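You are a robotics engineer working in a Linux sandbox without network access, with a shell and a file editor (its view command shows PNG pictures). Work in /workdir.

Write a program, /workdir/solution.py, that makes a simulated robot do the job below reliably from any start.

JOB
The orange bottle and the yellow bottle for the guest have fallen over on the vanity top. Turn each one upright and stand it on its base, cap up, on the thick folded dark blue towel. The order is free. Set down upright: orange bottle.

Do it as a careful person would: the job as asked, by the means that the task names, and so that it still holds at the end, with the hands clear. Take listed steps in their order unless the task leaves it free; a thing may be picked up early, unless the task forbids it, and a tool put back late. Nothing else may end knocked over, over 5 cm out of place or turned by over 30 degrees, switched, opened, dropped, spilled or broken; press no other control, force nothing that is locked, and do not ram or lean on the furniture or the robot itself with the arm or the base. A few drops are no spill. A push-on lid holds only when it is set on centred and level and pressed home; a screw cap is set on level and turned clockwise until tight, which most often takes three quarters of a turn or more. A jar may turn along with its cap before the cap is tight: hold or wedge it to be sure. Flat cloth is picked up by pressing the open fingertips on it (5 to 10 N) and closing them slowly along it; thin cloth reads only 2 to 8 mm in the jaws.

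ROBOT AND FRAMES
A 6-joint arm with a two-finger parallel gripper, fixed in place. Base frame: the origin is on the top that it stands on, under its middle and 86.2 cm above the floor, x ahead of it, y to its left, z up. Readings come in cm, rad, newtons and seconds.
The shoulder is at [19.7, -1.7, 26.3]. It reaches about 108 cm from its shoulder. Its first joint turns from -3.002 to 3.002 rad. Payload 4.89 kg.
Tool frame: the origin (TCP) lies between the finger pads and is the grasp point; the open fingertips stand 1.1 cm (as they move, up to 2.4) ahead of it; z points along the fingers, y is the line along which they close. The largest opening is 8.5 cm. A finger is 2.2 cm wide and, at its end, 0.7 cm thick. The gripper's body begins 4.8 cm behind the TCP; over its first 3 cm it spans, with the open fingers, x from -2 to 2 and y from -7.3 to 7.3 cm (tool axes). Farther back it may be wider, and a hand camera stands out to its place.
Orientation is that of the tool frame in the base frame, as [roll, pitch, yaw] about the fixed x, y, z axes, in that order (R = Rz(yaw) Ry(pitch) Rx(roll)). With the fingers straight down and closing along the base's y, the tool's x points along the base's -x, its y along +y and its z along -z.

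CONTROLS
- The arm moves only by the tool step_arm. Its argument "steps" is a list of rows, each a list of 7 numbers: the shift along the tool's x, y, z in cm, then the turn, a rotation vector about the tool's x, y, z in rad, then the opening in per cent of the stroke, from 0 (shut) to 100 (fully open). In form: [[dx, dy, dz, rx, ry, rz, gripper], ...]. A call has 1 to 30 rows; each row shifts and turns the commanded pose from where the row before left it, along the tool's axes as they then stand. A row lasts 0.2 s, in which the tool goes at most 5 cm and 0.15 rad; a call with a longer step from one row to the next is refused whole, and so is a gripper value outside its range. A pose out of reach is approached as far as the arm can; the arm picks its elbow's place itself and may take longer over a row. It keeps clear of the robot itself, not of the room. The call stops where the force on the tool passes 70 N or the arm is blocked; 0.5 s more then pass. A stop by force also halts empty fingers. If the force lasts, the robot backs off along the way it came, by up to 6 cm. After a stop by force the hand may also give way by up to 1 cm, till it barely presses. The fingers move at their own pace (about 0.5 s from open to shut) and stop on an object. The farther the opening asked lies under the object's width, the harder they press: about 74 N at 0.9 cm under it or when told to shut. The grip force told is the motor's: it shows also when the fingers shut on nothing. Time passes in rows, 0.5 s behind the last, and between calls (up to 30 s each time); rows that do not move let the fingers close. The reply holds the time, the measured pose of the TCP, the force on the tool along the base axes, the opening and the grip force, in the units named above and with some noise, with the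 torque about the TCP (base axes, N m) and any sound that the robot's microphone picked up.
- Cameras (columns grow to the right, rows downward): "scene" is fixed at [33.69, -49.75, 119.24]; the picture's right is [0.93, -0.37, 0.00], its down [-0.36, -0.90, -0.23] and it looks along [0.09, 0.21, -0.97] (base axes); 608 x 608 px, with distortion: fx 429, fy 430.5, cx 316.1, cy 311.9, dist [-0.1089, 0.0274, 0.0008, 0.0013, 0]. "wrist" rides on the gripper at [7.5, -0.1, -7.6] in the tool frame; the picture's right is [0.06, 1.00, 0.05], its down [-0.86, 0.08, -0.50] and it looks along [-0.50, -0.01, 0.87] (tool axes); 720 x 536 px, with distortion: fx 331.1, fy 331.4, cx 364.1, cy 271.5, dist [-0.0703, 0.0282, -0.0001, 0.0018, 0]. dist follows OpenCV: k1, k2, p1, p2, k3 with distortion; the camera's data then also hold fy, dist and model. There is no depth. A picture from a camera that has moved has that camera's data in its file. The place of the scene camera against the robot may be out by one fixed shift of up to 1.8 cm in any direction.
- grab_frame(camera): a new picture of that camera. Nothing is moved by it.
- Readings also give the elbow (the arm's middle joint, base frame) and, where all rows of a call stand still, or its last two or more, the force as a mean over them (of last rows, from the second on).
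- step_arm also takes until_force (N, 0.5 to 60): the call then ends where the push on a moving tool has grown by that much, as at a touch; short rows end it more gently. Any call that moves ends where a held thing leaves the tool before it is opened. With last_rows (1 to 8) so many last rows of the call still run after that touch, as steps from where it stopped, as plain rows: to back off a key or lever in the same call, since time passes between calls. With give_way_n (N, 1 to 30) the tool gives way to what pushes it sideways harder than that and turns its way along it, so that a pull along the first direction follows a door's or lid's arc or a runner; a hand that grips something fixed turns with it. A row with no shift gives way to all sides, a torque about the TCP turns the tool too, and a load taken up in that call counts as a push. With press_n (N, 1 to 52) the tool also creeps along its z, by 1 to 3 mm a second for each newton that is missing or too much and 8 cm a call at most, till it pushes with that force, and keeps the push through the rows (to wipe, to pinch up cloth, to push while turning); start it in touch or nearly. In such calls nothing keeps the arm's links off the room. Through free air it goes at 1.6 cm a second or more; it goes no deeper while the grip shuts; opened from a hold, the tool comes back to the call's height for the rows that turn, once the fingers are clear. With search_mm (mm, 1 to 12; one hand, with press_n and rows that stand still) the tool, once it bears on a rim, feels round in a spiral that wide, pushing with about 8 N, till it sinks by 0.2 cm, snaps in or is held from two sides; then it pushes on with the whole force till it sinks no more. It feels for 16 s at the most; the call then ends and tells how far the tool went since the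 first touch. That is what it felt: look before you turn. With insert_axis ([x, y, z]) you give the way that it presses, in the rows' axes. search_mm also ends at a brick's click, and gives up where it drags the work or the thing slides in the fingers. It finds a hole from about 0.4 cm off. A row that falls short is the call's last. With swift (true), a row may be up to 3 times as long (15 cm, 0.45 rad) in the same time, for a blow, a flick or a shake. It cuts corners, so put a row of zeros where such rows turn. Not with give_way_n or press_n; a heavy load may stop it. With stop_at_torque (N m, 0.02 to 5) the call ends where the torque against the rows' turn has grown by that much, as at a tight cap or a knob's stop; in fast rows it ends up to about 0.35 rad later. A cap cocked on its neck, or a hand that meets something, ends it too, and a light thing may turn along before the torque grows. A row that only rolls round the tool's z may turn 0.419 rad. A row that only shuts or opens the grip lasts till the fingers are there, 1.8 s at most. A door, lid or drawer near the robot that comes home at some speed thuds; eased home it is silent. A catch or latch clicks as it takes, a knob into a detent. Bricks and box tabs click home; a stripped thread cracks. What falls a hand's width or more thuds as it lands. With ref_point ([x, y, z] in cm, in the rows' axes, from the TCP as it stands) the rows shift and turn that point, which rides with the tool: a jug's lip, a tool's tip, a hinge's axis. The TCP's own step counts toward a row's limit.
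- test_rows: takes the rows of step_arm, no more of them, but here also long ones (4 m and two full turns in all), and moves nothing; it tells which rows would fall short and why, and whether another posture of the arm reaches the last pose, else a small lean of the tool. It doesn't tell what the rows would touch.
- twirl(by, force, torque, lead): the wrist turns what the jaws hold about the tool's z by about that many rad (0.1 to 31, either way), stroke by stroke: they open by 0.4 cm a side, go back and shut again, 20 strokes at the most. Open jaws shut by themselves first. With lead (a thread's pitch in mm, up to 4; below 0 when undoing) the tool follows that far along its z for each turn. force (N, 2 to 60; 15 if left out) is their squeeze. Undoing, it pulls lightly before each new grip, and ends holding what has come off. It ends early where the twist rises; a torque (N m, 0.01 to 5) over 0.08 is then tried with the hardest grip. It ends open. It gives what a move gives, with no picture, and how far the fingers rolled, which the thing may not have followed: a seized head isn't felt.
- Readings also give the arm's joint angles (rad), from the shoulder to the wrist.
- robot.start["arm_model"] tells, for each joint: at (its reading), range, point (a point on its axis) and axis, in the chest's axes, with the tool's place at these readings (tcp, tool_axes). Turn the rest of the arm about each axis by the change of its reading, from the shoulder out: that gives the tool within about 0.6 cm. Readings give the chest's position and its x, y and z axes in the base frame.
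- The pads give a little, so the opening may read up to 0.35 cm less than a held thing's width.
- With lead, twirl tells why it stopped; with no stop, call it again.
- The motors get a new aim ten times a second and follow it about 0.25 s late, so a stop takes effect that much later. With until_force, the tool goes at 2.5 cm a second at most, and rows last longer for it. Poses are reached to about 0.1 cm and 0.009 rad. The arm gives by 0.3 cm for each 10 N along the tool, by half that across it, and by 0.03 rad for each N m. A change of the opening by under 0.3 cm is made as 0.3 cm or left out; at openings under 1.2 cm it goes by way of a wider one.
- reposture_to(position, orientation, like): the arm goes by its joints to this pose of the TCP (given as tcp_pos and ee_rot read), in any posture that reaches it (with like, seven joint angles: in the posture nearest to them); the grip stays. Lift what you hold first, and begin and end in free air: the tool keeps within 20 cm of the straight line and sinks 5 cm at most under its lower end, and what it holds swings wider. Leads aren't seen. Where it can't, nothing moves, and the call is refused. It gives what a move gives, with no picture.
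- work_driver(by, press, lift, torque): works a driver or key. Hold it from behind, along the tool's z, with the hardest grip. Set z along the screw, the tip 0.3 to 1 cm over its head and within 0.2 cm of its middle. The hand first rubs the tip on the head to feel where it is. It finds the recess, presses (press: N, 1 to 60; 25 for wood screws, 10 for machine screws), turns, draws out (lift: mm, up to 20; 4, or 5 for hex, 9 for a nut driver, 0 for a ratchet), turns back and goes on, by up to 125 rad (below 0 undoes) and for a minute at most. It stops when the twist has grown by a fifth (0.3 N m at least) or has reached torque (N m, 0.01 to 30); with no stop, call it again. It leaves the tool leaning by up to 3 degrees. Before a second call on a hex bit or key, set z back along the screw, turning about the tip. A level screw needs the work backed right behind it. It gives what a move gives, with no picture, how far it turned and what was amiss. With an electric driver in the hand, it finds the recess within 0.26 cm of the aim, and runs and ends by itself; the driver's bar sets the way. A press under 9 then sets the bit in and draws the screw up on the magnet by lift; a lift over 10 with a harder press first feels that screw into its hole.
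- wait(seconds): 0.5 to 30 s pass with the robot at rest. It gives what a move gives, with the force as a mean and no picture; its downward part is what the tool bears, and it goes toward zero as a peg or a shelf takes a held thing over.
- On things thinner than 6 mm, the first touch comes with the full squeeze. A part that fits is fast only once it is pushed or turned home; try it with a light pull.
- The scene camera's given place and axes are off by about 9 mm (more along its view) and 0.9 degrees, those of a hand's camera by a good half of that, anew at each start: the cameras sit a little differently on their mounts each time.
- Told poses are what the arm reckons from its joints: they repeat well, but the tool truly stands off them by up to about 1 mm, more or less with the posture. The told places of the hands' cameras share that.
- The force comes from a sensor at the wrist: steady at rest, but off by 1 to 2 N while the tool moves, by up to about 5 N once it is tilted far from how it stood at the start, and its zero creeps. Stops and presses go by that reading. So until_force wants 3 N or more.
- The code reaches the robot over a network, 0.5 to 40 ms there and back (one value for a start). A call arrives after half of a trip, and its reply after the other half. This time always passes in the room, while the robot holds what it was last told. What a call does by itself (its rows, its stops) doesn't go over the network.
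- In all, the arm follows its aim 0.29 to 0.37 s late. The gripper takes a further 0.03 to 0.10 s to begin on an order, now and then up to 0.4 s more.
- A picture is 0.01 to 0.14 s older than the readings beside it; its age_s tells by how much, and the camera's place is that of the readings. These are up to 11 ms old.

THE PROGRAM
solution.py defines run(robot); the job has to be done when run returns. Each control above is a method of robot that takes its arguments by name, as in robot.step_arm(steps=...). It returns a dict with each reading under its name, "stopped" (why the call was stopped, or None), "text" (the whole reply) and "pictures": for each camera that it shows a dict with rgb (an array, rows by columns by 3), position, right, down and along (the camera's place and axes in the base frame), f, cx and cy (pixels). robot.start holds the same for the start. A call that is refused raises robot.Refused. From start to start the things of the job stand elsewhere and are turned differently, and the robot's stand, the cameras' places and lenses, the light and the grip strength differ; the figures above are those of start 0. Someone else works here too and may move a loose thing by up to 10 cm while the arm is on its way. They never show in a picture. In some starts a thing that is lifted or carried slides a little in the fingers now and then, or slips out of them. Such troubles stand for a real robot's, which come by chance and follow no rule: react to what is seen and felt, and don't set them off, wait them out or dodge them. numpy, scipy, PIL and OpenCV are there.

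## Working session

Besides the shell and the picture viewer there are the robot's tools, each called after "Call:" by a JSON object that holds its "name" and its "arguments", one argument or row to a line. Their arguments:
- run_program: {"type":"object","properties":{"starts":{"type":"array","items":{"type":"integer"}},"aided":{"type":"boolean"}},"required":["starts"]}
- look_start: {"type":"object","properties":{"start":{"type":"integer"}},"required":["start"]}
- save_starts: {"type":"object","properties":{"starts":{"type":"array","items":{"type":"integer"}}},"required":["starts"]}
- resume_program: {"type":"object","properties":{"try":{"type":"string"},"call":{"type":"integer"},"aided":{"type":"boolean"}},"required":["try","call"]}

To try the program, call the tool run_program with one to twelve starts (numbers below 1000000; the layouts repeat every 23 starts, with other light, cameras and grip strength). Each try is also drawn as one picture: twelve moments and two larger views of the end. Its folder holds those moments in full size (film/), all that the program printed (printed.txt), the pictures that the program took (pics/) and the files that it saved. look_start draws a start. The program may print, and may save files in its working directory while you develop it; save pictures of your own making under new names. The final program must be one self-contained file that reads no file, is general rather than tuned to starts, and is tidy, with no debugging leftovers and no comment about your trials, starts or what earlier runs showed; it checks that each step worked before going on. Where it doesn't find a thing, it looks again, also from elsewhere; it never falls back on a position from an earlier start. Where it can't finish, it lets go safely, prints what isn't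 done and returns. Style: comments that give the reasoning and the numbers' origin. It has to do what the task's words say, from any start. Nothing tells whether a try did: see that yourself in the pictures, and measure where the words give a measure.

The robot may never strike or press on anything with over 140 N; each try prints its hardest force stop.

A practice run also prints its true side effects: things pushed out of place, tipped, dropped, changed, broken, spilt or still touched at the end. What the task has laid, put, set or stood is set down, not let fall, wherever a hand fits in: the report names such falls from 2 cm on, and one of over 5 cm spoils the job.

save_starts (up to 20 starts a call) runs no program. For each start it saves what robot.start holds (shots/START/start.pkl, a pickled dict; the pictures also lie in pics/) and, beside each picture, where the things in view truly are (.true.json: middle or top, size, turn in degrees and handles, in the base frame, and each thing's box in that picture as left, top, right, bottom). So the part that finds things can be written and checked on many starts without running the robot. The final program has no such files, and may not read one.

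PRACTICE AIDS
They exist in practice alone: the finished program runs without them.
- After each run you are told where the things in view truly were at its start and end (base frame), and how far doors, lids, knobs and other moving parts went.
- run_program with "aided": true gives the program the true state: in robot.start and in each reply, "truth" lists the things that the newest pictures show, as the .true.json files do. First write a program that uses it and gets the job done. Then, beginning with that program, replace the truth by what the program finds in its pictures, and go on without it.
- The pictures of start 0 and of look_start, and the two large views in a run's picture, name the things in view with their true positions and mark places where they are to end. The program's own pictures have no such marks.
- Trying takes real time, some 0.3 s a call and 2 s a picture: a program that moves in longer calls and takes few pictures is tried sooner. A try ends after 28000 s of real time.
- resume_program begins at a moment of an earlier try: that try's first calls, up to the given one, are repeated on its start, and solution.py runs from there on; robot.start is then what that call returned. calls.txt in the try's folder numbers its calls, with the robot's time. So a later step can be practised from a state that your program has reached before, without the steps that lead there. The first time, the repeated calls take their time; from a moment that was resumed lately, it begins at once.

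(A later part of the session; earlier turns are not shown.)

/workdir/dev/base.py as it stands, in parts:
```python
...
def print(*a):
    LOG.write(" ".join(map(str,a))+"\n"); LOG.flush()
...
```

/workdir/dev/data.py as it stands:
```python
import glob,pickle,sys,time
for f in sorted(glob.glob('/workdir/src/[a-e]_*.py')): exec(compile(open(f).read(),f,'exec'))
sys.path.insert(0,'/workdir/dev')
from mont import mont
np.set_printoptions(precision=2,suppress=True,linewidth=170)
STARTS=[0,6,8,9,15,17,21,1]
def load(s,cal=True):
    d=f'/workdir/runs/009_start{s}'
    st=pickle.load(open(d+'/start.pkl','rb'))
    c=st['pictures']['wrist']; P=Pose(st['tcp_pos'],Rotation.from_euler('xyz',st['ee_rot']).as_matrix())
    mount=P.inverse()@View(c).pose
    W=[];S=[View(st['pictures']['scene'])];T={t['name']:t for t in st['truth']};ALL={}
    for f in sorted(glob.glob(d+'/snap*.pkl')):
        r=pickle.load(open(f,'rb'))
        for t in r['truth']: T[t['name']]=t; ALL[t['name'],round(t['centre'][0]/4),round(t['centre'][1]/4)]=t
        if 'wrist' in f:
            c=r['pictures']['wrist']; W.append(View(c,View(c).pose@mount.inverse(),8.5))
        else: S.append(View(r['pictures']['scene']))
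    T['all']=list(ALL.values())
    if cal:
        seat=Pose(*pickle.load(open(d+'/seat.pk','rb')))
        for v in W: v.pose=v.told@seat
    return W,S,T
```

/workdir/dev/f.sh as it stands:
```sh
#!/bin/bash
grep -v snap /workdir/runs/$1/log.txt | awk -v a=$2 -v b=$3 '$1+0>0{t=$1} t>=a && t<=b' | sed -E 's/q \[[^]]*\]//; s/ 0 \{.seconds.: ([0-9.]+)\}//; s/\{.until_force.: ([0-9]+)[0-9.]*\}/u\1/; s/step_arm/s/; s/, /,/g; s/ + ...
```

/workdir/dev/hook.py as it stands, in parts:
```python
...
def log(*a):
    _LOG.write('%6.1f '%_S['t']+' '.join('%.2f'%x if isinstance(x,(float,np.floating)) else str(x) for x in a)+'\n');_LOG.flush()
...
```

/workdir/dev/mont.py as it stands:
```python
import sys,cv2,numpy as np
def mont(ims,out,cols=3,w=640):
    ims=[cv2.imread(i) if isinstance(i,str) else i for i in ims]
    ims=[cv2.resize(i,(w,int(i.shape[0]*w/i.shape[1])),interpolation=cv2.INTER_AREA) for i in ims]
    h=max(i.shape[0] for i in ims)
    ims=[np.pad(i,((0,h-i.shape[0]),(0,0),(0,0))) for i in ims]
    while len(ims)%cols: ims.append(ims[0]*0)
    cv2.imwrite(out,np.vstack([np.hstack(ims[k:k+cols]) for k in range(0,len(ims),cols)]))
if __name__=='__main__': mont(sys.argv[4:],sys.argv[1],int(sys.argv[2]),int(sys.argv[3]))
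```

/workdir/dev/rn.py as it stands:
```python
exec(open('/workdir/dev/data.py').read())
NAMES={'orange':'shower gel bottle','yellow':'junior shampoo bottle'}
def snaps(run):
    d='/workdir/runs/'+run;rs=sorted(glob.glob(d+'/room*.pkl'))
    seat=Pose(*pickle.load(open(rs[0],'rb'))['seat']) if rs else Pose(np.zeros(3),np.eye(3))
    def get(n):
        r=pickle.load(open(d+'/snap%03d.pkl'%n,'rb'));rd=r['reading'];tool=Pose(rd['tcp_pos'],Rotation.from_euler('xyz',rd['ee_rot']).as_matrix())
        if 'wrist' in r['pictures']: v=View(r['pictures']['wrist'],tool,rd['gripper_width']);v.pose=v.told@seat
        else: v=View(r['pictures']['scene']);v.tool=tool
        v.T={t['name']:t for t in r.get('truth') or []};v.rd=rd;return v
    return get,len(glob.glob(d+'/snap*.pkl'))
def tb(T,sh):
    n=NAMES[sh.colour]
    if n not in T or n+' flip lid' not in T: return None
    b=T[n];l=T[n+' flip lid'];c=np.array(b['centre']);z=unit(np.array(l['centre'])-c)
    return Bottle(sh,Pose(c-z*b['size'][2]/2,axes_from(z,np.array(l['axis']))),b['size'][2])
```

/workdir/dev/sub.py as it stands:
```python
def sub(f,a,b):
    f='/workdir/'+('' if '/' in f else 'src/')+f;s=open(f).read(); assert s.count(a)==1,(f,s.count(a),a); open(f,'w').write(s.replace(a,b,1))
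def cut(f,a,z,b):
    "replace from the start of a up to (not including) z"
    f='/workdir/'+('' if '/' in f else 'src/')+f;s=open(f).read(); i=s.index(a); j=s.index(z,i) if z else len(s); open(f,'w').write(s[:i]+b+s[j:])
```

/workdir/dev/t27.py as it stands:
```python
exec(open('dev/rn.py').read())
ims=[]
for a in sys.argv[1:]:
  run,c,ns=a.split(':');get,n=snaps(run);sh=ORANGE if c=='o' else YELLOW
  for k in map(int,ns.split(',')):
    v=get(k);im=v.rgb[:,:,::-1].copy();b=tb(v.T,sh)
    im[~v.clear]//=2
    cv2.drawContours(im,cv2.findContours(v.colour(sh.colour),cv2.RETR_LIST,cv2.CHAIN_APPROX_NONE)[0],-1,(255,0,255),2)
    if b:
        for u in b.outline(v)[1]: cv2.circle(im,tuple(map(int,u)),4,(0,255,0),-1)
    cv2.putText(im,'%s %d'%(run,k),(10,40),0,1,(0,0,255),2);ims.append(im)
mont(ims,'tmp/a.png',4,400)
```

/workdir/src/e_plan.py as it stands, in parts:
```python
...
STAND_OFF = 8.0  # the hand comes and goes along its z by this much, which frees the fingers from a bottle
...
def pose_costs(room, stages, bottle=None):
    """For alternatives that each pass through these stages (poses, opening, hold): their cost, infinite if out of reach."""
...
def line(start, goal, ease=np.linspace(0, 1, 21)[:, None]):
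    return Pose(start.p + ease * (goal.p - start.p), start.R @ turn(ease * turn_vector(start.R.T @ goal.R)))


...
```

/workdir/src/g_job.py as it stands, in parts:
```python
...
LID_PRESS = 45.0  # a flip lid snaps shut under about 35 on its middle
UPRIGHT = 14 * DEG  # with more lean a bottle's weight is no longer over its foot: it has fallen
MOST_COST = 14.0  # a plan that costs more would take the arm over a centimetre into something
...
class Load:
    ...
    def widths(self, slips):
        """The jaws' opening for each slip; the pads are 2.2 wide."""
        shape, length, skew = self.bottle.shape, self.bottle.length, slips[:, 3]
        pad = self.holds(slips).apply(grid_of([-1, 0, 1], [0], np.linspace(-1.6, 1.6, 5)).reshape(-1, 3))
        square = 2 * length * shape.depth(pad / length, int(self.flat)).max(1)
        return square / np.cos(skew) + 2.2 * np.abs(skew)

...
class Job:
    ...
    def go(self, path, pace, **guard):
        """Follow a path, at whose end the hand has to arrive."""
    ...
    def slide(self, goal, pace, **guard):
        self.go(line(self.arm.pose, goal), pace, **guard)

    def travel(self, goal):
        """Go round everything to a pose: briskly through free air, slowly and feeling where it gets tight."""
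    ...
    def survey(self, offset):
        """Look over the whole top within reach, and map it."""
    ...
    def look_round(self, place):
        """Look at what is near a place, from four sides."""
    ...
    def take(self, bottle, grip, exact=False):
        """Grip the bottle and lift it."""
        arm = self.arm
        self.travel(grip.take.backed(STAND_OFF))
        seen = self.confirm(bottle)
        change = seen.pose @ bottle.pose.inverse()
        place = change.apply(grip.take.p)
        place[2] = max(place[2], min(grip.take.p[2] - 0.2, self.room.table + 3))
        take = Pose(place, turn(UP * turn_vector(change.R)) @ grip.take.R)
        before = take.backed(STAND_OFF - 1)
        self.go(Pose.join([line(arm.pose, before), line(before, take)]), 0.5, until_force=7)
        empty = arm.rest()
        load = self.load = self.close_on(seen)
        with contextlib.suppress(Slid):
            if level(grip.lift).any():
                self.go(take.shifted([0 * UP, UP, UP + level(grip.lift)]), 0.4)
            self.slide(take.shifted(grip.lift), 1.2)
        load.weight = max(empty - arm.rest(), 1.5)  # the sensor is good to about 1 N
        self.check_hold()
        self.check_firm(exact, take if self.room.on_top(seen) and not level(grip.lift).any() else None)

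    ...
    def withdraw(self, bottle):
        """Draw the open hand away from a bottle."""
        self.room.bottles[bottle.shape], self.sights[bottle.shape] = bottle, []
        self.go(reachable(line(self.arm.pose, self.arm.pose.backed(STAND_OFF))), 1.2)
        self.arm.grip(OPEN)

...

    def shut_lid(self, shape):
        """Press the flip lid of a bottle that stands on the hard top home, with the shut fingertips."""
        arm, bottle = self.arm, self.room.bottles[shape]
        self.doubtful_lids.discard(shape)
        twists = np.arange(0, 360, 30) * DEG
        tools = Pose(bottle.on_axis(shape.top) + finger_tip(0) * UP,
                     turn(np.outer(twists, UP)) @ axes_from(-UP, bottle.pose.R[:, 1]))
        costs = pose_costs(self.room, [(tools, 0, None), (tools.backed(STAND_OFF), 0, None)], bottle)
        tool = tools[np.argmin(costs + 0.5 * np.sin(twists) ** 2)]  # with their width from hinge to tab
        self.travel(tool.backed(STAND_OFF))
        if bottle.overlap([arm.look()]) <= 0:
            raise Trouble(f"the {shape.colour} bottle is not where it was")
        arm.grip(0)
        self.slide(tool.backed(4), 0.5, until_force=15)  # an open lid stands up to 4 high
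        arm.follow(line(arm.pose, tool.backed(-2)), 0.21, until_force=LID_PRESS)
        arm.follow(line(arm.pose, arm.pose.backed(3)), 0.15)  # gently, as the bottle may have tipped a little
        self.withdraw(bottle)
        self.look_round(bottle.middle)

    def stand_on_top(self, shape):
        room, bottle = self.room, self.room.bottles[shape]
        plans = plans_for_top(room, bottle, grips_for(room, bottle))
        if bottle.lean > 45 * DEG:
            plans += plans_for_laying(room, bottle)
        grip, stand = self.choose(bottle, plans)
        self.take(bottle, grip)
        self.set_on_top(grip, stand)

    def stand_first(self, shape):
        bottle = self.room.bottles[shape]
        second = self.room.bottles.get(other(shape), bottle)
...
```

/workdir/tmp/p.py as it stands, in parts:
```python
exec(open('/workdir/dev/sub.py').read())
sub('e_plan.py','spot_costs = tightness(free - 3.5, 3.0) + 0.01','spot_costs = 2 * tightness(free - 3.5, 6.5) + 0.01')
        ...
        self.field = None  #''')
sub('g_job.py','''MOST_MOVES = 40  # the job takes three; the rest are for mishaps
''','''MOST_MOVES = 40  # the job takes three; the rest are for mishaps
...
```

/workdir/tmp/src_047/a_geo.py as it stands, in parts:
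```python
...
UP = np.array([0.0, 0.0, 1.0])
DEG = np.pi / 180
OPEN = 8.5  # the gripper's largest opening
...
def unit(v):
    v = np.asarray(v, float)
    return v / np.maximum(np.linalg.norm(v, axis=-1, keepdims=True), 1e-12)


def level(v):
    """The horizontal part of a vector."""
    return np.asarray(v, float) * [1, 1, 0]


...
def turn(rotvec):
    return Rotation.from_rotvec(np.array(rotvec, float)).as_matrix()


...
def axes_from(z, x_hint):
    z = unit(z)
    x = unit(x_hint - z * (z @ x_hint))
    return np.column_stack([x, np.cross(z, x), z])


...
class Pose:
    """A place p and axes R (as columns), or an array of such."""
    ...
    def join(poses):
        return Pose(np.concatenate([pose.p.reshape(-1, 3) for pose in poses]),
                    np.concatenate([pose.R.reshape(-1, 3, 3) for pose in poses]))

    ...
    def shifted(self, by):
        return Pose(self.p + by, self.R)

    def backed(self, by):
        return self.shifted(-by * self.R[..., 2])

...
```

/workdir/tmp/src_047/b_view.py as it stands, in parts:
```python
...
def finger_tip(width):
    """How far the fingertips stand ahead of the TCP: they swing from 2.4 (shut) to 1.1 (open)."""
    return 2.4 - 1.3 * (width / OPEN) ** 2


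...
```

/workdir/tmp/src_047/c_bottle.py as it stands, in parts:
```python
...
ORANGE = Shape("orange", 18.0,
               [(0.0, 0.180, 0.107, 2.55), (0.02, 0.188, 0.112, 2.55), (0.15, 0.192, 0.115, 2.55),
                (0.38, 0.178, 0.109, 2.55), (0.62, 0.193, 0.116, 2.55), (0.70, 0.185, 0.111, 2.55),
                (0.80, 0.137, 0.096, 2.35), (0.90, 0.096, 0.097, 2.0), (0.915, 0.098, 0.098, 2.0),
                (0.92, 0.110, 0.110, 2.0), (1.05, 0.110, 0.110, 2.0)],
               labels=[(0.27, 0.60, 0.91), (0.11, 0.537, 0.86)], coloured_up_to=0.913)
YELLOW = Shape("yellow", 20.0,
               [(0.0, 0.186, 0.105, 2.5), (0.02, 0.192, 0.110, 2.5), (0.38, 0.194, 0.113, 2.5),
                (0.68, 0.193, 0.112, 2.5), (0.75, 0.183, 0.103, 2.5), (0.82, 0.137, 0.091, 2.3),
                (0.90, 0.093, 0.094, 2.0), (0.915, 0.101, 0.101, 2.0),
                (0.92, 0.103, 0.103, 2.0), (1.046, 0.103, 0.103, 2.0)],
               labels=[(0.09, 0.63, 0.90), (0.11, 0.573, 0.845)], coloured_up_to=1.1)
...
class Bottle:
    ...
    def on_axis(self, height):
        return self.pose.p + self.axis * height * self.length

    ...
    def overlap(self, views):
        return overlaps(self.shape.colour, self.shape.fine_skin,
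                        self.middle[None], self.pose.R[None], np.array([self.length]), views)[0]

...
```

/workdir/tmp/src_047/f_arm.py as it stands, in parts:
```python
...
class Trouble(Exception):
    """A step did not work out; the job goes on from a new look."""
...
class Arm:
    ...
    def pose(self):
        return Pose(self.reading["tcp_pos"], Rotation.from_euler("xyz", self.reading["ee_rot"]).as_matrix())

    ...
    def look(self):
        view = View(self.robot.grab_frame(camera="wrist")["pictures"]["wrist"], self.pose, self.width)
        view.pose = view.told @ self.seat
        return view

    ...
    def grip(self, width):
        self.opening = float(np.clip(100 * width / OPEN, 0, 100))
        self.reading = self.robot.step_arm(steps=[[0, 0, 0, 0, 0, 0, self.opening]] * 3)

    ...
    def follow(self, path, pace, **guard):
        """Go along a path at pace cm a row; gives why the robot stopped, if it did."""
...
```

```bash
cd /workdir && python - <<'E'
exec(open('/workdir/dev/sub.py').read())
cut('g_job.py','    def shut_lid(self, shape):','    def stand_on_top(self, shape):','''    def shut_lid(self, shape):
        """Shut the flip lid of a bottle that stands on the hard top, with the shut fingertips.

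        They swing it over along the arc of its rim, and press it home. Its hinge may be over either flat face.
        """
        arm, bottle = self.arm, self.room.bottles[shape]
        self.doubtful_lids.discard(shape)
        twists = np.arange(0, 360, 30) * DEG
        tools = Pose(bottle.on_axis(1.0) + finger_tip(0) * UP,
                     turn(np.outer(twists, UP)) @ axes_from(-UP, bottle.pose.R[:, 1]))
        costs = pose_costs(self.room, [(tools, 0, None), (tools.backed(STAND_OFF), 0, None)], bottle)
        tool = tools[np.argmin(costs + 0.5 * np.cos(twists) ** 2)]  # a finger's broad back is to meet the rim
        self.travel(tool.backed(STAND_OFF))
        if bottle.overlap([arm.look()]) <= 0:
            raise Trouble(f"the {shape.colour} bottle is not where it was")
        arm.grip(0)
        lid, angles = bottle.widths(bottle.length)[0], np.linspace(0, 110 * DEG, 12)[:, None]
        for side in np.outer((1, -1), unit(level(bottle.pose.R[:, 1]))):
            arc = tool.shifted(lid / 2 * side - 2.5 * UP + (lid + 1.7) * (np.cos(angles) * side + np.sin(angles) * UP))
            self.go(Pose.join([arm.pose, arc[0].backed(STAND_OFF), arc]), 0.5, until_force=15)
            arm.follow(line(arm.pose, tool.backed(-1.5)), 0.21, until_force=LID_PRESS)
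            clicked = "click" in str(arm.reading.get("heard"))
            arm.follow(line(arm.pose, arm.pose.backed(3)), 0.15)  # gently, as the bottle may have tipped a little
            self.slide(tool.backed(STAND_OFF), 1.2)
            if clicked:
                break
        arm.grip(OPEN)
        self.look_round(bottle.middle)

''')
E
grep -n "def stand_on_top" src/g_job.py; cat > dev/x21.py <<'E'
def _do(self):
    self.survey(0.0); self.shut_lid(YELLOW); self.shut_lid(ORANGE)
Job.do=_do
E
./build.sh dev dev/x21.py; cat dev/sub.py; grep -h "heard" runs/04[3-6]*/log.txt | cut -c1-200 | head -5
```

```text
456:    def stand_on_top(self, shape):
def sub(f,a,b):
    f='/workdir/'+('' if '/' in f else 'src/')+f;s=open(f).read(); assert s.count(a)==1,(f,s.count(a),a); open(f,'w').write(s.replace(a,b,1))
def cut(f,a,z,b):
    "replace from the start of a up to (not including) z"
    f='/workdir/'+('' if '/' in f else 'src/')+f;s=open(f).read(); i=s.index(a); j=s.index(z,i) if z else len(s); open(f,'w').write(s[:i]+b+s[j:])
 341.2     #39 step_arm 30 {'until_force': 50.0} [53.56, -2.77, 22.52] F [-3.1, 1.9, 34.1] w 0.00 49.80 q [-0.34  0.07  2.09  2.18  1.57  0.35] s0 j6  ('heard', 'click')
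```

Call:
{"name": "resume_program", "arguments": {
  "try": "051_start2024",
  "call": 402,
  "aided": true
}}

```text
start 2024: the program ran to its end; ended at 960 s after 82 calls; force stops 0; side effects: scrubbing brush was pushed out of place; picture: runs/052_start2024/film.png
truly, at the start (base frame, cm): shower gel bottle middle [56.9, -10.0, 3.3], turned -90.0 degrees; folded hand towel middle [81.7, 4.6, 2.5]; junior shampoo bottle middle [17.4, -26.8, 2.1], turned 32.0 degrees; box of gauze pads middle [47.1, 7.4, 5.4], turned 86.0 degrees; shower gel bottle flip lid middle [66.5, -9.7, 3.3], turned to 0.0 degrees (shut 0.0, open 150.0); scrubbing brush middle [35.8, -13.0, 4.3], turned 91.0 degrees
truly, at the end (base frame, cm): shower gel bottle middle [59.6, -5.9, 9.0], turned 150.0 degrees; folded hand towel middle [81.8, 4.6, 2.3]; junior shampoo bottle middle [42.7, -26.6, 10.0], turned -12.0 degrees; junior shampoo bottle flip lid middle [43.3, -24.0, 22.4], turned to 91.2 degrees (shut 0.0, open 150.0); shower gel bottle flip lid middle [59.7, -5.9, 18.6], turned to -0.0 degrees (shut 0.0, open 150.0); scrubbing brush middle [32.5, -5.3, 4.3], turned 78.0 degrees; box of gauze pads middle [47.1, 7.4, 5.4], turned 86.0 degrees; face cloth middle [74.6, -31.8, 0.2], its own corners [[60.2, -46.9, 1.1], [89.4, -47.0, 0.3], [89.0, -16.7, 0.2], [59.0, -17.8, 0.3]], 100% lying open; wide-tooth comb middle [54.6, -48.2, 0.3], turned 10.0 degrees
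truly, parts that move: shower gel bottle flip lid turns from 0 (shut) to 150 (open) degrees: 0 at the start, 0 to 21.1 on the way, -0 at the end; left mirror door turns from 0 (shut) to 105 (open) degrees: 0 at the start, 0 to 0 on the way, 0 at the end; hair dryer switch slides from 0 (shut) to 19 (open) mm: 0.3 at the start, 0.3 to 0.3 on the way, 0.3 at the end; right mirror door turns from 0 (shut) to 105 (open) degrees: 0 at the start, 0 to 0 on the way, 0 at the end; junior shampoo bottle flip lid turns from 0 (shut) to 150 (open) degrees: 150 at the start, 91.2 to 150 on the way, 91.2 at the end
Not done: the yellow bottle was not seen to stand on the towel (None).
Not done: the orange bottle was not seen to stand on the towel (None).
```

```bash
cd /workdir && dev/f.sh 052_start2024 805 880 130 | grep -v wait | head -32; awk '/snap/' runs/052_start2024/log.txt | tr -s ' ' | sed 's/ wrist//; s/snap //' | tr '\n' ';'; python dev/t27.py 052_start2024:y:12,13,14,15
```

```text
 807.1 #24 s 6 [49.29,-7.73,42.06] F [0.7,-2.4,0.9] w 8.32 0.20 s0 j0 
 810.9 #27 s 10 [40.6,9.0,41.27] F [0.1,-3.3,0.8] w 8.32 0.20 s0 j0 
 813.8 #30 s 5 [34.55,4.84,41.53] F [-0.8,-2.0,1.0] w 8.32 0.10 s0 j0 
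 814.8 survey (17s) table -0.03 towel (81.8,4.1,5.5)(24.0,17.6) [81.8,4.6,2.3] 
 y(44,-21,9) lean 1.0 L 20.0 | err(-0.1,0.1,-0.7) ax(0.4,19.9) yaw-0 true(-0.4,-20.8) L 20.3 
 o(60,-6,9) lean 0.2 L 18.1 | err(0.1,0.0,-0.2) ax(-0.2,1.4) yaw-2 true(0.0,-1.2) L 18.3
 835.4 #33 s 30 [44.06,-16.23,30.91] F [0.9,-1.4,0.1] w 8.32 0.10 s0 j0 
 837.3 #34 s 6 [43.94,-21.07,29.73] F [1.1,0.0,1.1] w 8.32 0.10 s0 j0 
 840.3 #37 s 3 [43.94,-21.05,29.72] F [1.12,0.18,0.78] w 0.00 51.60 s0 j0 
 847.0 #38 s 30 u15 [42.47,-28.75,20.49] F [0.6,-0.3,0.9] w 0.00 51.40 s0 j0 
 852.8 #39 s 25 u15 [43.93,-21.05,24.64] F [1.1,-0.9,0.3] w 0.00 51.80 s0 j0 
 857.6 #40 s 22 u45 [43.96,-21.14,22.52] F [0.7,-0.2,1.5] w 0.00 51.40 s0 j0 stopped in row 21: the force on the tool changed by a
 862.5 #41 s 21 [43.93,-21.05,25.38] F [1.0,-0.8,0.5] w 0.00 51.30 s0 j0 
 864.6 #42 s 7 [43.99,-21.06,29.69] F [1.1,-0.9,-0.1] w 0.00 51.80 s0 j0 
 871.3 #43 s 30 u15 [45.53,-13.42,20.88] F [0.3,0.9,10.0] w 0.00 51.90 s0 j0 
 877.0 #44 s 25 u15 [43.99,-21.1,24.65] F [0.9,-0.1,0.4] w 0.00 52.20 s0 j5 
 0.0 0; 0.0 1 scene; 784.5 2; 788.5 3; 792.5 4; 795.7 5; 799.0 6; 802.2 7; 805.0 8; 808.1 9; 811.9 10; 814.8 11; 838.3 12; 899.0 13; 902.9 14; 906.2 15; 909.6 16; 916.5 17; 947.8 18; 951.8 19; 955.5 20; 959.5 21;
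```

View /workdir/tmp/a.png

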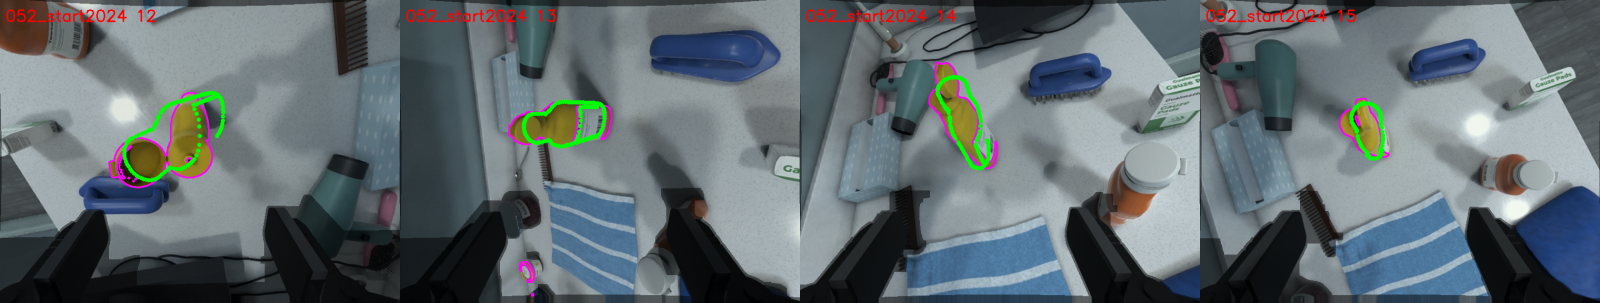

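```bash
cd /workdir && dev/f.sh 052_start2024 876 950 130 | grep -v wait | head -22; ls runs/052_start2024/pics | head -100 | tr '\n' ' ' | cut -c1-600
```

```text
 877.0 #44 s 25 u15 [43.99,-21.1,24.65] F [0.9,-0.1,0.4] w 0.00 52.20 s0 j5 
 882.1 #45 s 22 u45 [44.19,-21.06,21.54] F [2.2,8.3,33.4] w 0.00 51.00 s0 j5 
 887.1 #46 s 21 [43.97,-21.08,23.17] F [0.4,-0.8,0.2] w 0.00 51.80 s0 j0 
 889.6 #47 s 9 [43.95,-21.0,29.66] F [0.4,0.2,0.0] w 0.00 51.90 s0 j0 
 891.5 #48 s 3 [43.95,-21.0,29.64] F [0.49,-0.33,-0.06] w 8.47 0.10 s0 j0 
 898.0 #49 s 29 [47.23,-4.8,32.88] F [0.6,-2.9,1.6] w 8.47 0.00 s0 j0 
 901.9 #52 s 10 [64.19,-18.72,29.82] F [-0.3,-3.7,2.2] w 8.47 0.10 s0 j0 
 905.1 #55 s 7 [55.66,-22.69,38.78] F [-0.1,-2.6,1.1] w 8.47 0.10 s0 j0 
 908.6 #58 s 8 [39.07,-26.19,36.24] F [1.1,-0.1,0.8] w 8.47 0.10 s0 j0 
 909.6 look_round (3s) table -0.03 towel (81.8,4.1,5.5)(24.0,17.6) [81.8,4.6,2.3] 
 y(43,-27,10) lean 0.1 L 19.9 | err(-0.0,0.0,-0.3) ax(-0.2,12.0) yaw2 true(0.1,-12.1) L 20.3 
 o(60,-6,9) lean 0.1 L 18.1 | err(0.1,0.1,-0.2) ax(-0.0,1.3) yaw-1 true(0.0,-1.2) L 18.3
 909.6 shut_lid (4s) DONE
 915.4 #61 s 10 [59.8,-5.81,28.36] F [1.1,-0.9,0.3] w 8.47 0.00 s0 j0 
 918.5 #64 s 3 [59.79,-5.83,28.37] F [0.97,-1.02,0.39] w 0.00 47.70 s0 j0 
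 925.2 #65 s 30 u15 [63.44,0.77,18.79] F [1.0,-1.0,1.0] w 0.00 47.40 s0 j0 
 930.7 #66 s 24 u15 [59.69,-5.92,22.97] F [0.8,0.2,1.0] w 0.00 48.20 s0 j0 
 935.0 #67 s 21 u45 [59.76,-5.9,21.5] F [0.3,0.1,5.1] w 0.00 72.80 s0 j0 stopped in row 19: the force on the tool changed by as mu
 940.0 #68 s 21 [59.71,-5.91,24.37] F [1.0,-0.5,-0.1] w 0.00 48.30 s0 j0 
 942.1 #69 s 7 [59.73,-5.84,28.23] F [0.4,-0.6,0.3] w 0.00 48.30 s0 j0 
 943.8 #70 s 3 [59.73,-5.84,28.22] F [0.5,-0.49,0.16] w 8.53 0.20 s0 j0 
 946.7 #71 s 11 [56.45,10.08,32.65] F [0.8,-2.0,0.9] w 8.53 0.00 s0 j0 
452_wrist.json 452_wrist.png 453_scene.json 453_scene.png 456_wrist.json 456_wrist.png 459_wrist.json 459_wrist.png 462_wrist.json 462_wrist.png 465_wrist.json 465_wrist.png 468_wrist.json 468_wrist.png 471_wrist.json 471_wrist.png 474_wrist.json 474_wrist.png 477_wrist.json 477_wrist.png 480_wrist.json 480_wrist.png 483_wrist.json 483_wrist.png 488_wrist.json 488_wrist.png 504_wrist.json 504_wrist.png 507_wrist.json 507_wrist.png 510_wrist.json 510_wrist.png 513_wrist.json 513_wrist.png 516_wrist.json 516_wrist.png 527_wrist.json 527_wrist.png 530_wrist.json 530_wrist.png 533_wrist.json 533_w
```

```bash
cd /workdir && python - <<'E'
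exec(open('/workdir/dev/sub.py').read())
cut('g_job.py','    def shut_lid(self, shape):','    def stand_on_top(self, shape):','''    def shut_lid(self, shape):
        """Press the flip lid of a bottle that stands on the hard top home, with the shut fingertips."""
        arm, bottle = self.arm, self.room.bottles[shape]
        self.doubtful_lids.discard(shape)
        twists = np.arange(0, 360, 30) * DEG
        tools = Pose(bottle.on_axis(shape.top) + finger_tip(0) * UP,
                     turn(np.outer(twists, UP)) @ axes_from(-UP, bottle.pose.R[:, 1]))
        costs = pose_costs(self.room, [(tools, 0, None), (tools.backed(STAND_OFF), 0, None)], bottle)
        tool = tools[np.argmin(costs + np.sin(twists) ** 2)]  # with their width from hinge to tab
        self.travel(tool.backed(STAND_OFF))
        if bottle.overlap([arm.look()]) <= 0:
            raise Trouble(f"the {shape.colour} bottle is not where it was")
        arm.grip(0)
        for side in np.outer((0, 1, -1), unit(level(bottle.pose.R[:, 1]))):  # the hinge is over one of the flat faces
            if side.any():
                stroke = tool.shifted(bottle.length * LID_STROKE @ [side, UP])
                self.go(Pose.join([arm.pose, tool.backed(STAND_OFF), stroke]), 0.35, until_force=15)
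            self.slide(tool.backed(4), 0.5, until_force=15)  # an open lid stands up to 4 high
            arm.follow(line(arm.pose, tool.backed(-2)), 0.21, until_force=LID_PRESS)
            # Pressed with 10 N, the arm gives by 0.3; the spout under the lid is 0.9 lower than its top.
            shut = arm.pose.p[2] - tool.p[2] > -0.45
            arm.follow(line(arm.pose, arm.pose.backed(3)), 0.15)  # gently, as the bottle may have tipped a little
            if shut:
                break
        self.withdraw(bottle)
        self.look_round(bottle.middle)

''')
sub('g_job.py','UPRIGHT = 14','''# The fingertips' way for a lid that is wide open, in bottle lengths out from and over the top of the shut lid:
# down beside it, up the arc of its rim till it stands upright, over the rim, and along that arc down again.
LID_STROKE = np.array([(0.45, 0.3), (0.45, -0.07), (0.4, -0.02), (0.36, 0.03), (0.28, 0.09), (0.19, 0.11),
                       (0.19, 0.22), (0.03, 0.14), (-0.07, 0.05), (-0.07, 0.2)])
UPRIGHT = 14''')
E
./build.sh dev dev/x21.py
```

```text
(no output)
```

Call:
{"name": "resume_program", "arguments": {
  "try": "051_start2024",
  "call": 402,
  "aided": true
}}

```text
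start 2024: the program ran to its end; ended at 909 s after 74 calls; force stops 0; side effects: scrubbing brush was pushed out of place; picture: runs/053_start2024/film.png
truly, at the start (base frame, cm): shower gel bottle middle [56.9, -10.0, 3.3], turned -90.0 degrees; folded hand towel middle [81.7, 4.6, 2.5]; junior shampoo bottle middle [17.4, -26.8, 2.1], turned 32.0 degrees; box of gauze pads middle [47.1, 7.4, 5.4], turned 86.0 degrees; shower gel bottle flip lid middle [66.5, -9.7, 3.3], turned to 0.0 degrees (shut 0.0, open 150.0); scrubbing brush middle [35.8, -13.0, 4.3], turned 91.0 degrees
truly, at the end (base frame, cm): shower gel bottle middle [59.6, -5.9, 9.0], turned 150.0 degrees; folded hand towel middle [81.8, 4.6, 2.3]; junior shampoo bottle middle [44.0, -21.1, 10.0], turned -11.0 degrees; junior shampoo bottle flip lid middle [44.8, -16.9, 21.0], turned to 150.0 degrees (shut 0.0, open 150.0); shower gel bottle flip lid middle [59.7, -5.9, 18.6], turned to -0.0 degrees (shut 0.0, open 150.0); scrubbing brush middle [32.5, -5.3, 4.3], turned 78.0 degrees; box of gauze pads middle [47.1, 7.4, 5.4], turned 86.0 degrees; face cloth middle [74.6, -31.8, 0.2], its own corners [[60.2, -46.9, 1.1], [89.4, -47.0, 0.3], [89.0, -16.7, 0.2], [59.0, -17.8, 0.3]], 100% lying open; wide-tooth comb middle [54.6, -48.2, 0.3], turned 10.0 degrees
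truly, parts that move: shower gel bottle flip lid turns from 0 (shut) to 150 (open) degrees: 0 at the start, 0 to 21.1 on the way, -0 at the end; junior shampoo bottle flip lid turns from 0 (shut) to 150 (open) degrees: 150 at the start, 150 to 150 on the way, 150 at the end; right mirror door turns from 0 (shut) to 105 (open) degrees: 0 at the start, 0 to 0 on the way, 0 at the end
Not done: the yellow bottle was not seen to stand on the towel (None).
Not done: the orange bottle was not seen to stand on the towel (None).
```

```bash
cd /workdir && dev/f.sh 053_start2024 836 900 130 | grep -E "u45|u15"; grep -h -B1 "until_force.: 4[5-9]\|until_force.: 50" runs/0{43,44,45,46,47,51}*/log.txt | grep -E "until_force.: (45|50)" | cut -c1-130; grep -h -A2 "shut_lid" runs/047*/log.txt | head -0; python - <<'E'
exec(open('/workdir/dev/data.py').read());print(finger_tip(0))
E
```

```text
 836.0 #37 s 8 u15 [44.02,-21.0,26.53] F [0.6,-0.9,1.1] w 0.00 58.40 s0 j0 
 842.5 #38 s 29 u45 [44.05,-21.09,22.49] F [0.1,-0.1,2.0] w 0.00 58.20 s0 j0 stopped in row 29: the force on the tool changed by a
 876.6 #58 s 9 u15 [59.72,-5.87,25.11] F [-0.1,-0.3,0.6] w 0.00 47.60 s0 j0 
 882.8 #59 s 29 u45 [59.73,-5.84,21.5] F [-0.1,-0.2,4.7] w 0.00 72.90 s0 j0 stopped in row 28: the force on the tool changed by as
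 334.6     #38 step_arm 30 {'until_force': 50.0} [53.4, -2.73, 24.11] F [0.3, -0.4, 0.5] w 0.00 43.50 q [-0.34  0.05  2.07  2.12  
 341.2     #39 step_arm 30 {'until_force': 50.0} [53.56, -2.77, 22.52] F [-3.1, 1.9, 34.1] w 0.00 49.80 q [-0.34  0.07  2.09  2.18
 343.8     #40 step_arm 10 {'until_force': 50.0} [53.6, -2.78, 22.49] F [-4.8, 3.9, 58.2] w 0.00 49.50 q [-0.35  0.07  2.1   2.18 
 156.2     #92 step_arm 29 {'until_force': 45.0} [62.23, 4.95, 22.52] F [0.6, -0.6, 5.2] w 0.00 49.80 q [-0.15  0.27  1.85  2.12  
 291.1     #161 step_arm 29 {'until_force': 45.0} [42.03, -40.86, 22.28] F [-0.3, 0.9, 2.1] w 0.00 11.80 q [-1.1   0.23  1.91  2.1
1161.0     #669 step_arm 30 {'until_force': 45.0} [36.91, -6.2, 18.92] F [-0.8, 1.3, 3.1] w 0.00 63.20 q [-0.64 -0.3   2.52  2.22 
 794.7     #409 step_arm 29 {'until_force': 45.0} [44.01, -21.0, 22.49] F [0.3, -0.1, 1.8] w 0.00 58.20 q [-0.82 -0.02  2.19  2.16
 375.8     #195 step_arm 29 {'until_force': 45.0} [39.54, -15.58, 21.54] F [-1.4, 0.0, 4.2] w 0.00 24.20 q [-0.81 -0.18  2.36  2.1
2.4grep: runs/043*/log.txt: No such file or directory
grep: runs/044*/log.txt: No such file or directory
```

```bash
cd /workdir && python - <<'E'
exec(open('/workdir/dev/sub.py').read())
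sub('g_job.py','''        tools = Pose(bottle.on_axis(shape.top) + finger_tip(0) * UP,
''','''        tools = Pose(level(bottle.middle) + (self.room.table + shape.top * bottle.length + finger_tip(0)) * UP,
''')
E
cat > dev/x21.py <<'E'
def _do(self):
    self.survey(0.0); self.shut_lid(YELLOW)
Job.do=_do
E
./build.sh dev dev/x21.py
```

```text
(no output)
```

Call:
{"name": "resume_program", "arguments": {
  "try": "051_start2024",
  "call": 402,
  "aided": true
}}

```text
start 2024: the program ran to its end; ended at 948 s after 67 calls; force stops 0; side effects: scrubbing brush was pushed out of place; picture: runs/054_start2024/film.png
truly, at the start (base frame, cm): shower gel bottle middle [56.9, -10.0, 3.3], turned -90.0 degrees; folded hand towel middle [81.7, 4.6, 2.5]; junior shampoo bottle middle [17.4, -26.8, 2.1], turned 32.0 degrees; box of gauze pads middle [47.1, 7.4, 5.4], turned 86.0 degrees; shower gel bottle flip lid middle [66.5, -9.7, 3.3], turned to 0.0 degrees (shut 0.0, open 150.0); scrubbing brush middle [35.8, -13.0, 4.3], turned 91.0 degrees
truly, at the end (base frame, cm): shower gel bottle middle [59.6, -5.9, 9.0], turned 150.0 degrees; folded hand towel middle [81.8, 4.6, 2.3]; junior shampoo bottle middle [44.0, -21.1, 10.0], turned -12.0 degrees; shower gel bottle flip lid middle [59.5, -6.1, 19.4], turned to 21.1 degrees (shut 0.0, open 150.0); junior shampoo bottle flip lid middle [44.0, -21.1, 20.7], turned to -0.0 degrees (shut 0.0, open 150.0); box of gauze pads middle [47.1, 7.4, 5.4], turned 86.0 degrees; scrubbing brush middle [32.5, -5.3, 4.3], turned 78.0 degrees
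truly, parts that move: shower gel bottle flip lid turns from 0 (shut) to 150 (open) degrees: 0 at the start, 0 to 21.1 on the way, 21.1 at the end; junior shampoo bottle flip lid turns from 0 (shut) to 150 (open) degrees: 150 at the start, -0 to 150 on the way, -0 at the end; right mirror door turns from 0 (shut) to 105 (open) degrees: 0 at the start, 0 to 0 on the way, 0 at the end; hair dryer switch slides from 0 (shut) to 19 (open) mm: 0.3 at the start, 0.3 to 0.3 on the way, 0.3 at the end
Not done: the yellow bottle was not seen to stand on the towel (None).
Not done: the orange bottle was not seen to stand on the towel (None).
```

```bash
cd /workdir && awk '$1>30 && $1<385 && (/snap/ || /!!/ || /DONE/ || /check_hold/)' runs/051_start2024/log.txt | cut -c1-52 | tr -s ' ' | sed 's/ wrist//; s/snap //; s/check_hold//; s/in_hand//' | tr '\n' ';'; python dev/t27.py 051_start2024:o:17,23,27,32,39,40,42,47,48,49,50,52
```

```text
 33.1 10; 35.9 11; 57.9 12; 65.2 13; 73.6 14; 73.6  (2s)  slip(0.2,-0.3,-6.4) t; 80.5 15; 80.5  (2s)  slip(0.2,-0.3,-6.4) t; 86.2 16; 86.2  (2s)  slip(0.2,-0.3,-6.4) t; 105.0 17; 105.0 stand_on_top (8s) DONE; 111.0 18; 117.8 19; 121.1 20; 121.1  (2s)  slip(0.1,0.0,-2.2,-0.; 125.9 21; 125.9  (2s)  slip(0.1,0.0,-2.2,-0.; 132.1 !! stand_on_top Trouble('the yellow bottle ha; 141.5 22; 145.6 23; 149.2 24; 152.7 25; 152.7 recover (7s) DONE; 168.9 26; 168.9 !! confirm Trouble('the yellow bottle is not ; 168.9 !! stand_on_top Trouble('the yellow bottle is; 181.0 27; 185.1 28; 188.3 29; 191.8 30; 191.8 recover (7s) DONE; 207.1 31; 214.8 32; 218.3 33; 218.3  (2s)  slip(0.0,0.0,0.0) til; 228.1 34; 228.1  (2s)  slip(1.2,-0.0,0.8) ti; 233.4 35; 233.4  (2s)  slip(1.2,-0.0,0.8) ti; 251.3 36; 251.3 stand_on_top (10s) DONE; 265.3 37; 272.1 38; 276.1 39; 276.1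  (2s)  slip(-0.5,-2.4,5.6,-1; 286.1 !! stand_on_top Trouble('the bottle slid too ; 298.8 40; 302.8 41; 306.5 42; 310.4 43; 310.4 recover DONE; 323.2 44; 330.2 45; 333.5 46; 333.5  (2s)  slip(0.0,0.0,0.0) til; 346.5 47; 346.5  (2s)  slip(3.0,1.9,-5.1) ti; 352.3 48; 352.3  (2s)  slip(3.0,1.9,-5.1) ti; 365.2 49; 365.2 !! confirm Trouble('the orange bottle is not ; 365.2 !! stand_on_top Trouble('the orange bottle is; 370.8 50; 374.8 51; 378.7 52; 382.7 53; 382.7 recover (5s) DONE;
```

View /workdir/tmp/a.png

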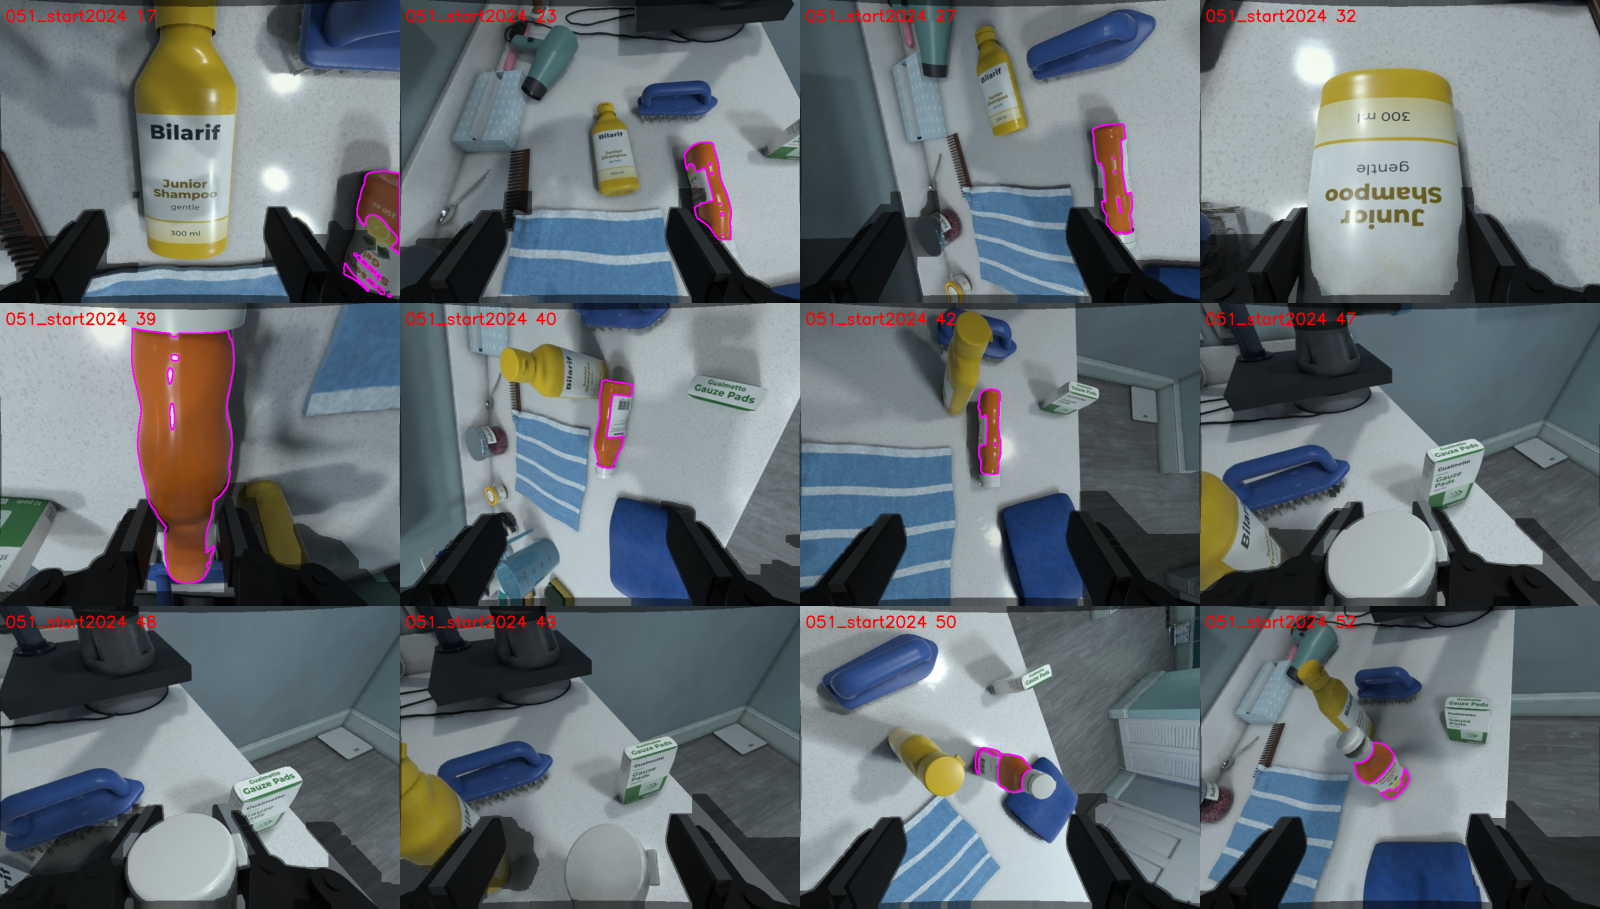

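```bash
cd /workdir && cat > dev/t63.py <<'E'
import re,glob,sys
# foot height at the seat's check_hold, against the towel top
out=[]
for f in sorted(glob.glob('runs/%s*/log.txt'%sys.argv[1])):
    L=open(f).read().split('\n');top=None;seat=False;snap=None
    for i,l in enumerate(L):
        m=re.search(r'table (\S+) towel \((\S+?),(\S+?),(\S+?)\)',l)
        if m: top=float(m[4]);table=float(m[1])
        m=re.search(r'snap (\d+)',l)
        if m: snap=m[1]
        m=re.search(r"until_force': (?:np.float64\()?([\d.]+)",l)
        if m: seat=9.4<float(m[1])<14.5
        m=re.search(r'check_hold.*(slip\(\S+\)).* (\w)\((\S+),(\S+),(\S+)\) lean (\S+) L (\S+)',l)
        if m and seat:
            z=float(re.search(r'\[\S+, \S+, (\S+)\]',[x for x in L[i-4:i] if '#' in x][-1])[1]);h=float(re.search(r' h(\S+)',l)[1])*float(m[7])
            out.append((round(z-h-top,1),f.split('/')[1].replace('_start','/'),m[2],m[1],snap));seat=False
out.sort()
print(len(out),[o[0] for o in out[::8]]);print(out[:4],out[-12:])
E
python dev/t63.py "0[45][127]"; grep -n "def rays_into_jaws" -A14 src/b_view.py; grep -n "def whiteness" -A8 src/b_view.py; grep -n "def balanced" -A12 src/b_view.py
```

```text
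86 [-7.2, -3.5, -3.3, -3.1, -3.0, -2.9, -2.8, -2.7, -2.6, -2.5, -2.3]
[(-7.2, '047/43', 'y', 'slip(5.5,1.6,-0.4)', '123'), (-3.8, '047/39', 'y', 'slip(0.6,-0.1,-0.6)', '78'), (-3.8, '047/51', 'o', 'slip(0.5,0.1,0.1)', '45'), (-3.7, '047/39', 'o', 'slip(0.2,0.5,-0.1)', '104')] [(-2.5, '041/32', 'y', 'slip(0.0,0.0,0.0)', '117'), (-2.5, '041/36', 'y', 'slip(0.0,0.0,0.0)', '23'), (-2.5, '047/43', 'y', 'slip(7.7,0.2,1.0,1.6)', '24'), (-2.4, '041/32', 'y', 'slip(0.0,0.0,0.0)', '53'), (-2.4, '041/35', 'y', 'slip(0.0,0.0,0.0)', '53'), (-2.3, '042/37', 'o', 'slip(0.7,0.4,-0.5)', '40'), (-2.3, '042/37', 'y', 'slip(0.9,0.4,-0.1)', '28'), (-2.3, '042/39', 'y', 'slip(2.5,0.3,-0.2)', '30'), (-1.9, '047/48', 'o', 'slip(2.6,0.7,0.5)', '42'), (-1.8, '042/43', 'o', 'slip(1.2,0.1,-0.0)', '63'), (-0.8, '051/2024', 'o', 'slip(0.0,0.0,0.0)', '131'), (2.1, '051/2024', 'y', 'slip(5.1,4.0,1.3)', '67')]
81:    def rays_into_jaws(self):
82-        """Pixels strewn over the picture's middle, and points along their rays in the tool frame.
83-
84-        Points behind a finger are put far away.
85-        """
86-        uv = grid_of(np.arange(-250, 250, 18) + self.K[0, 2], np.arange(0, self.size[1], 18)).reshape(-1, 2)
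87-        uv += np.random.default_rng(0).uniform(0, 18, uv.shape)
88-        uv = uv[self.sample(self.framed, uv) > 0.99]
89-        depths = np.geomspace(NEAREST, 19, 48)
90-        rays = (self.tool.inverse() @ self.pose).apply(self.local_rays(uv)[:, None] * depths[:, None])
91-        mirrored = np.where([False, True, False], np.abs(rays), rays)
92-        for low, high in finger_boxes(self.width):
93-            within = ((mirrored > np.subtract(low, [0.2, 0, 0.2])) & (mirrored < np.add(high, 0.2))).all(-1)
94-            rays[within.cumsum(1) > 0] = 99
95-        return uv, rays
145:    def whiteness(self):
146-        """Mask of the pixels that may be the bare top, lit or in shade."""
147-        _, saturation, value = cv2.split(cv2.cvtColor(self.balanced(), cv2.COLOR_RGB2HSV))
148-        return cv2.erode(((saturation < 0.2) & (value > 0.4)).astype(np.uint8), np.ones((3, 3), np.uint8))
149-
150-
151-# As measured in balanced pictures: the bottles' hues (degrees) and their least
152-# saturation, face on and at their rims, which mirror the white top.
153-HUES = {"orange": (8, 37), "yellow": (40, 66)}
114:    def balanced(self):
115-        """The picture with the colour cast taken out; the white top comes to about 1."""
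116-        if "balanced" not in self._maps:
117-            rgb = cv2.GaussianBlur(self.rgb.astype(np.float32), (0, 0), 0.8)
118-            some = rgb[::4, ::4][self.clear[::4, ::4]]
119-            some = some[(np.ptp(some, axis=1) < 0.3 * some.max(1)) & (some.max(1) < 250)]
120-            white = np.full(3, 160.0)
121-            if len(some) > 100:
122-                white = np.median(some[some.min(1) >= np.percentile(some.min(1), 75)], axis=0)
123-            self._maps["balanced"] = (rgb / np.maximum(white, 20)).astype(np.float32)
124-        return self._maps["balanced"]
125-
126-    def colour(self, name):
```

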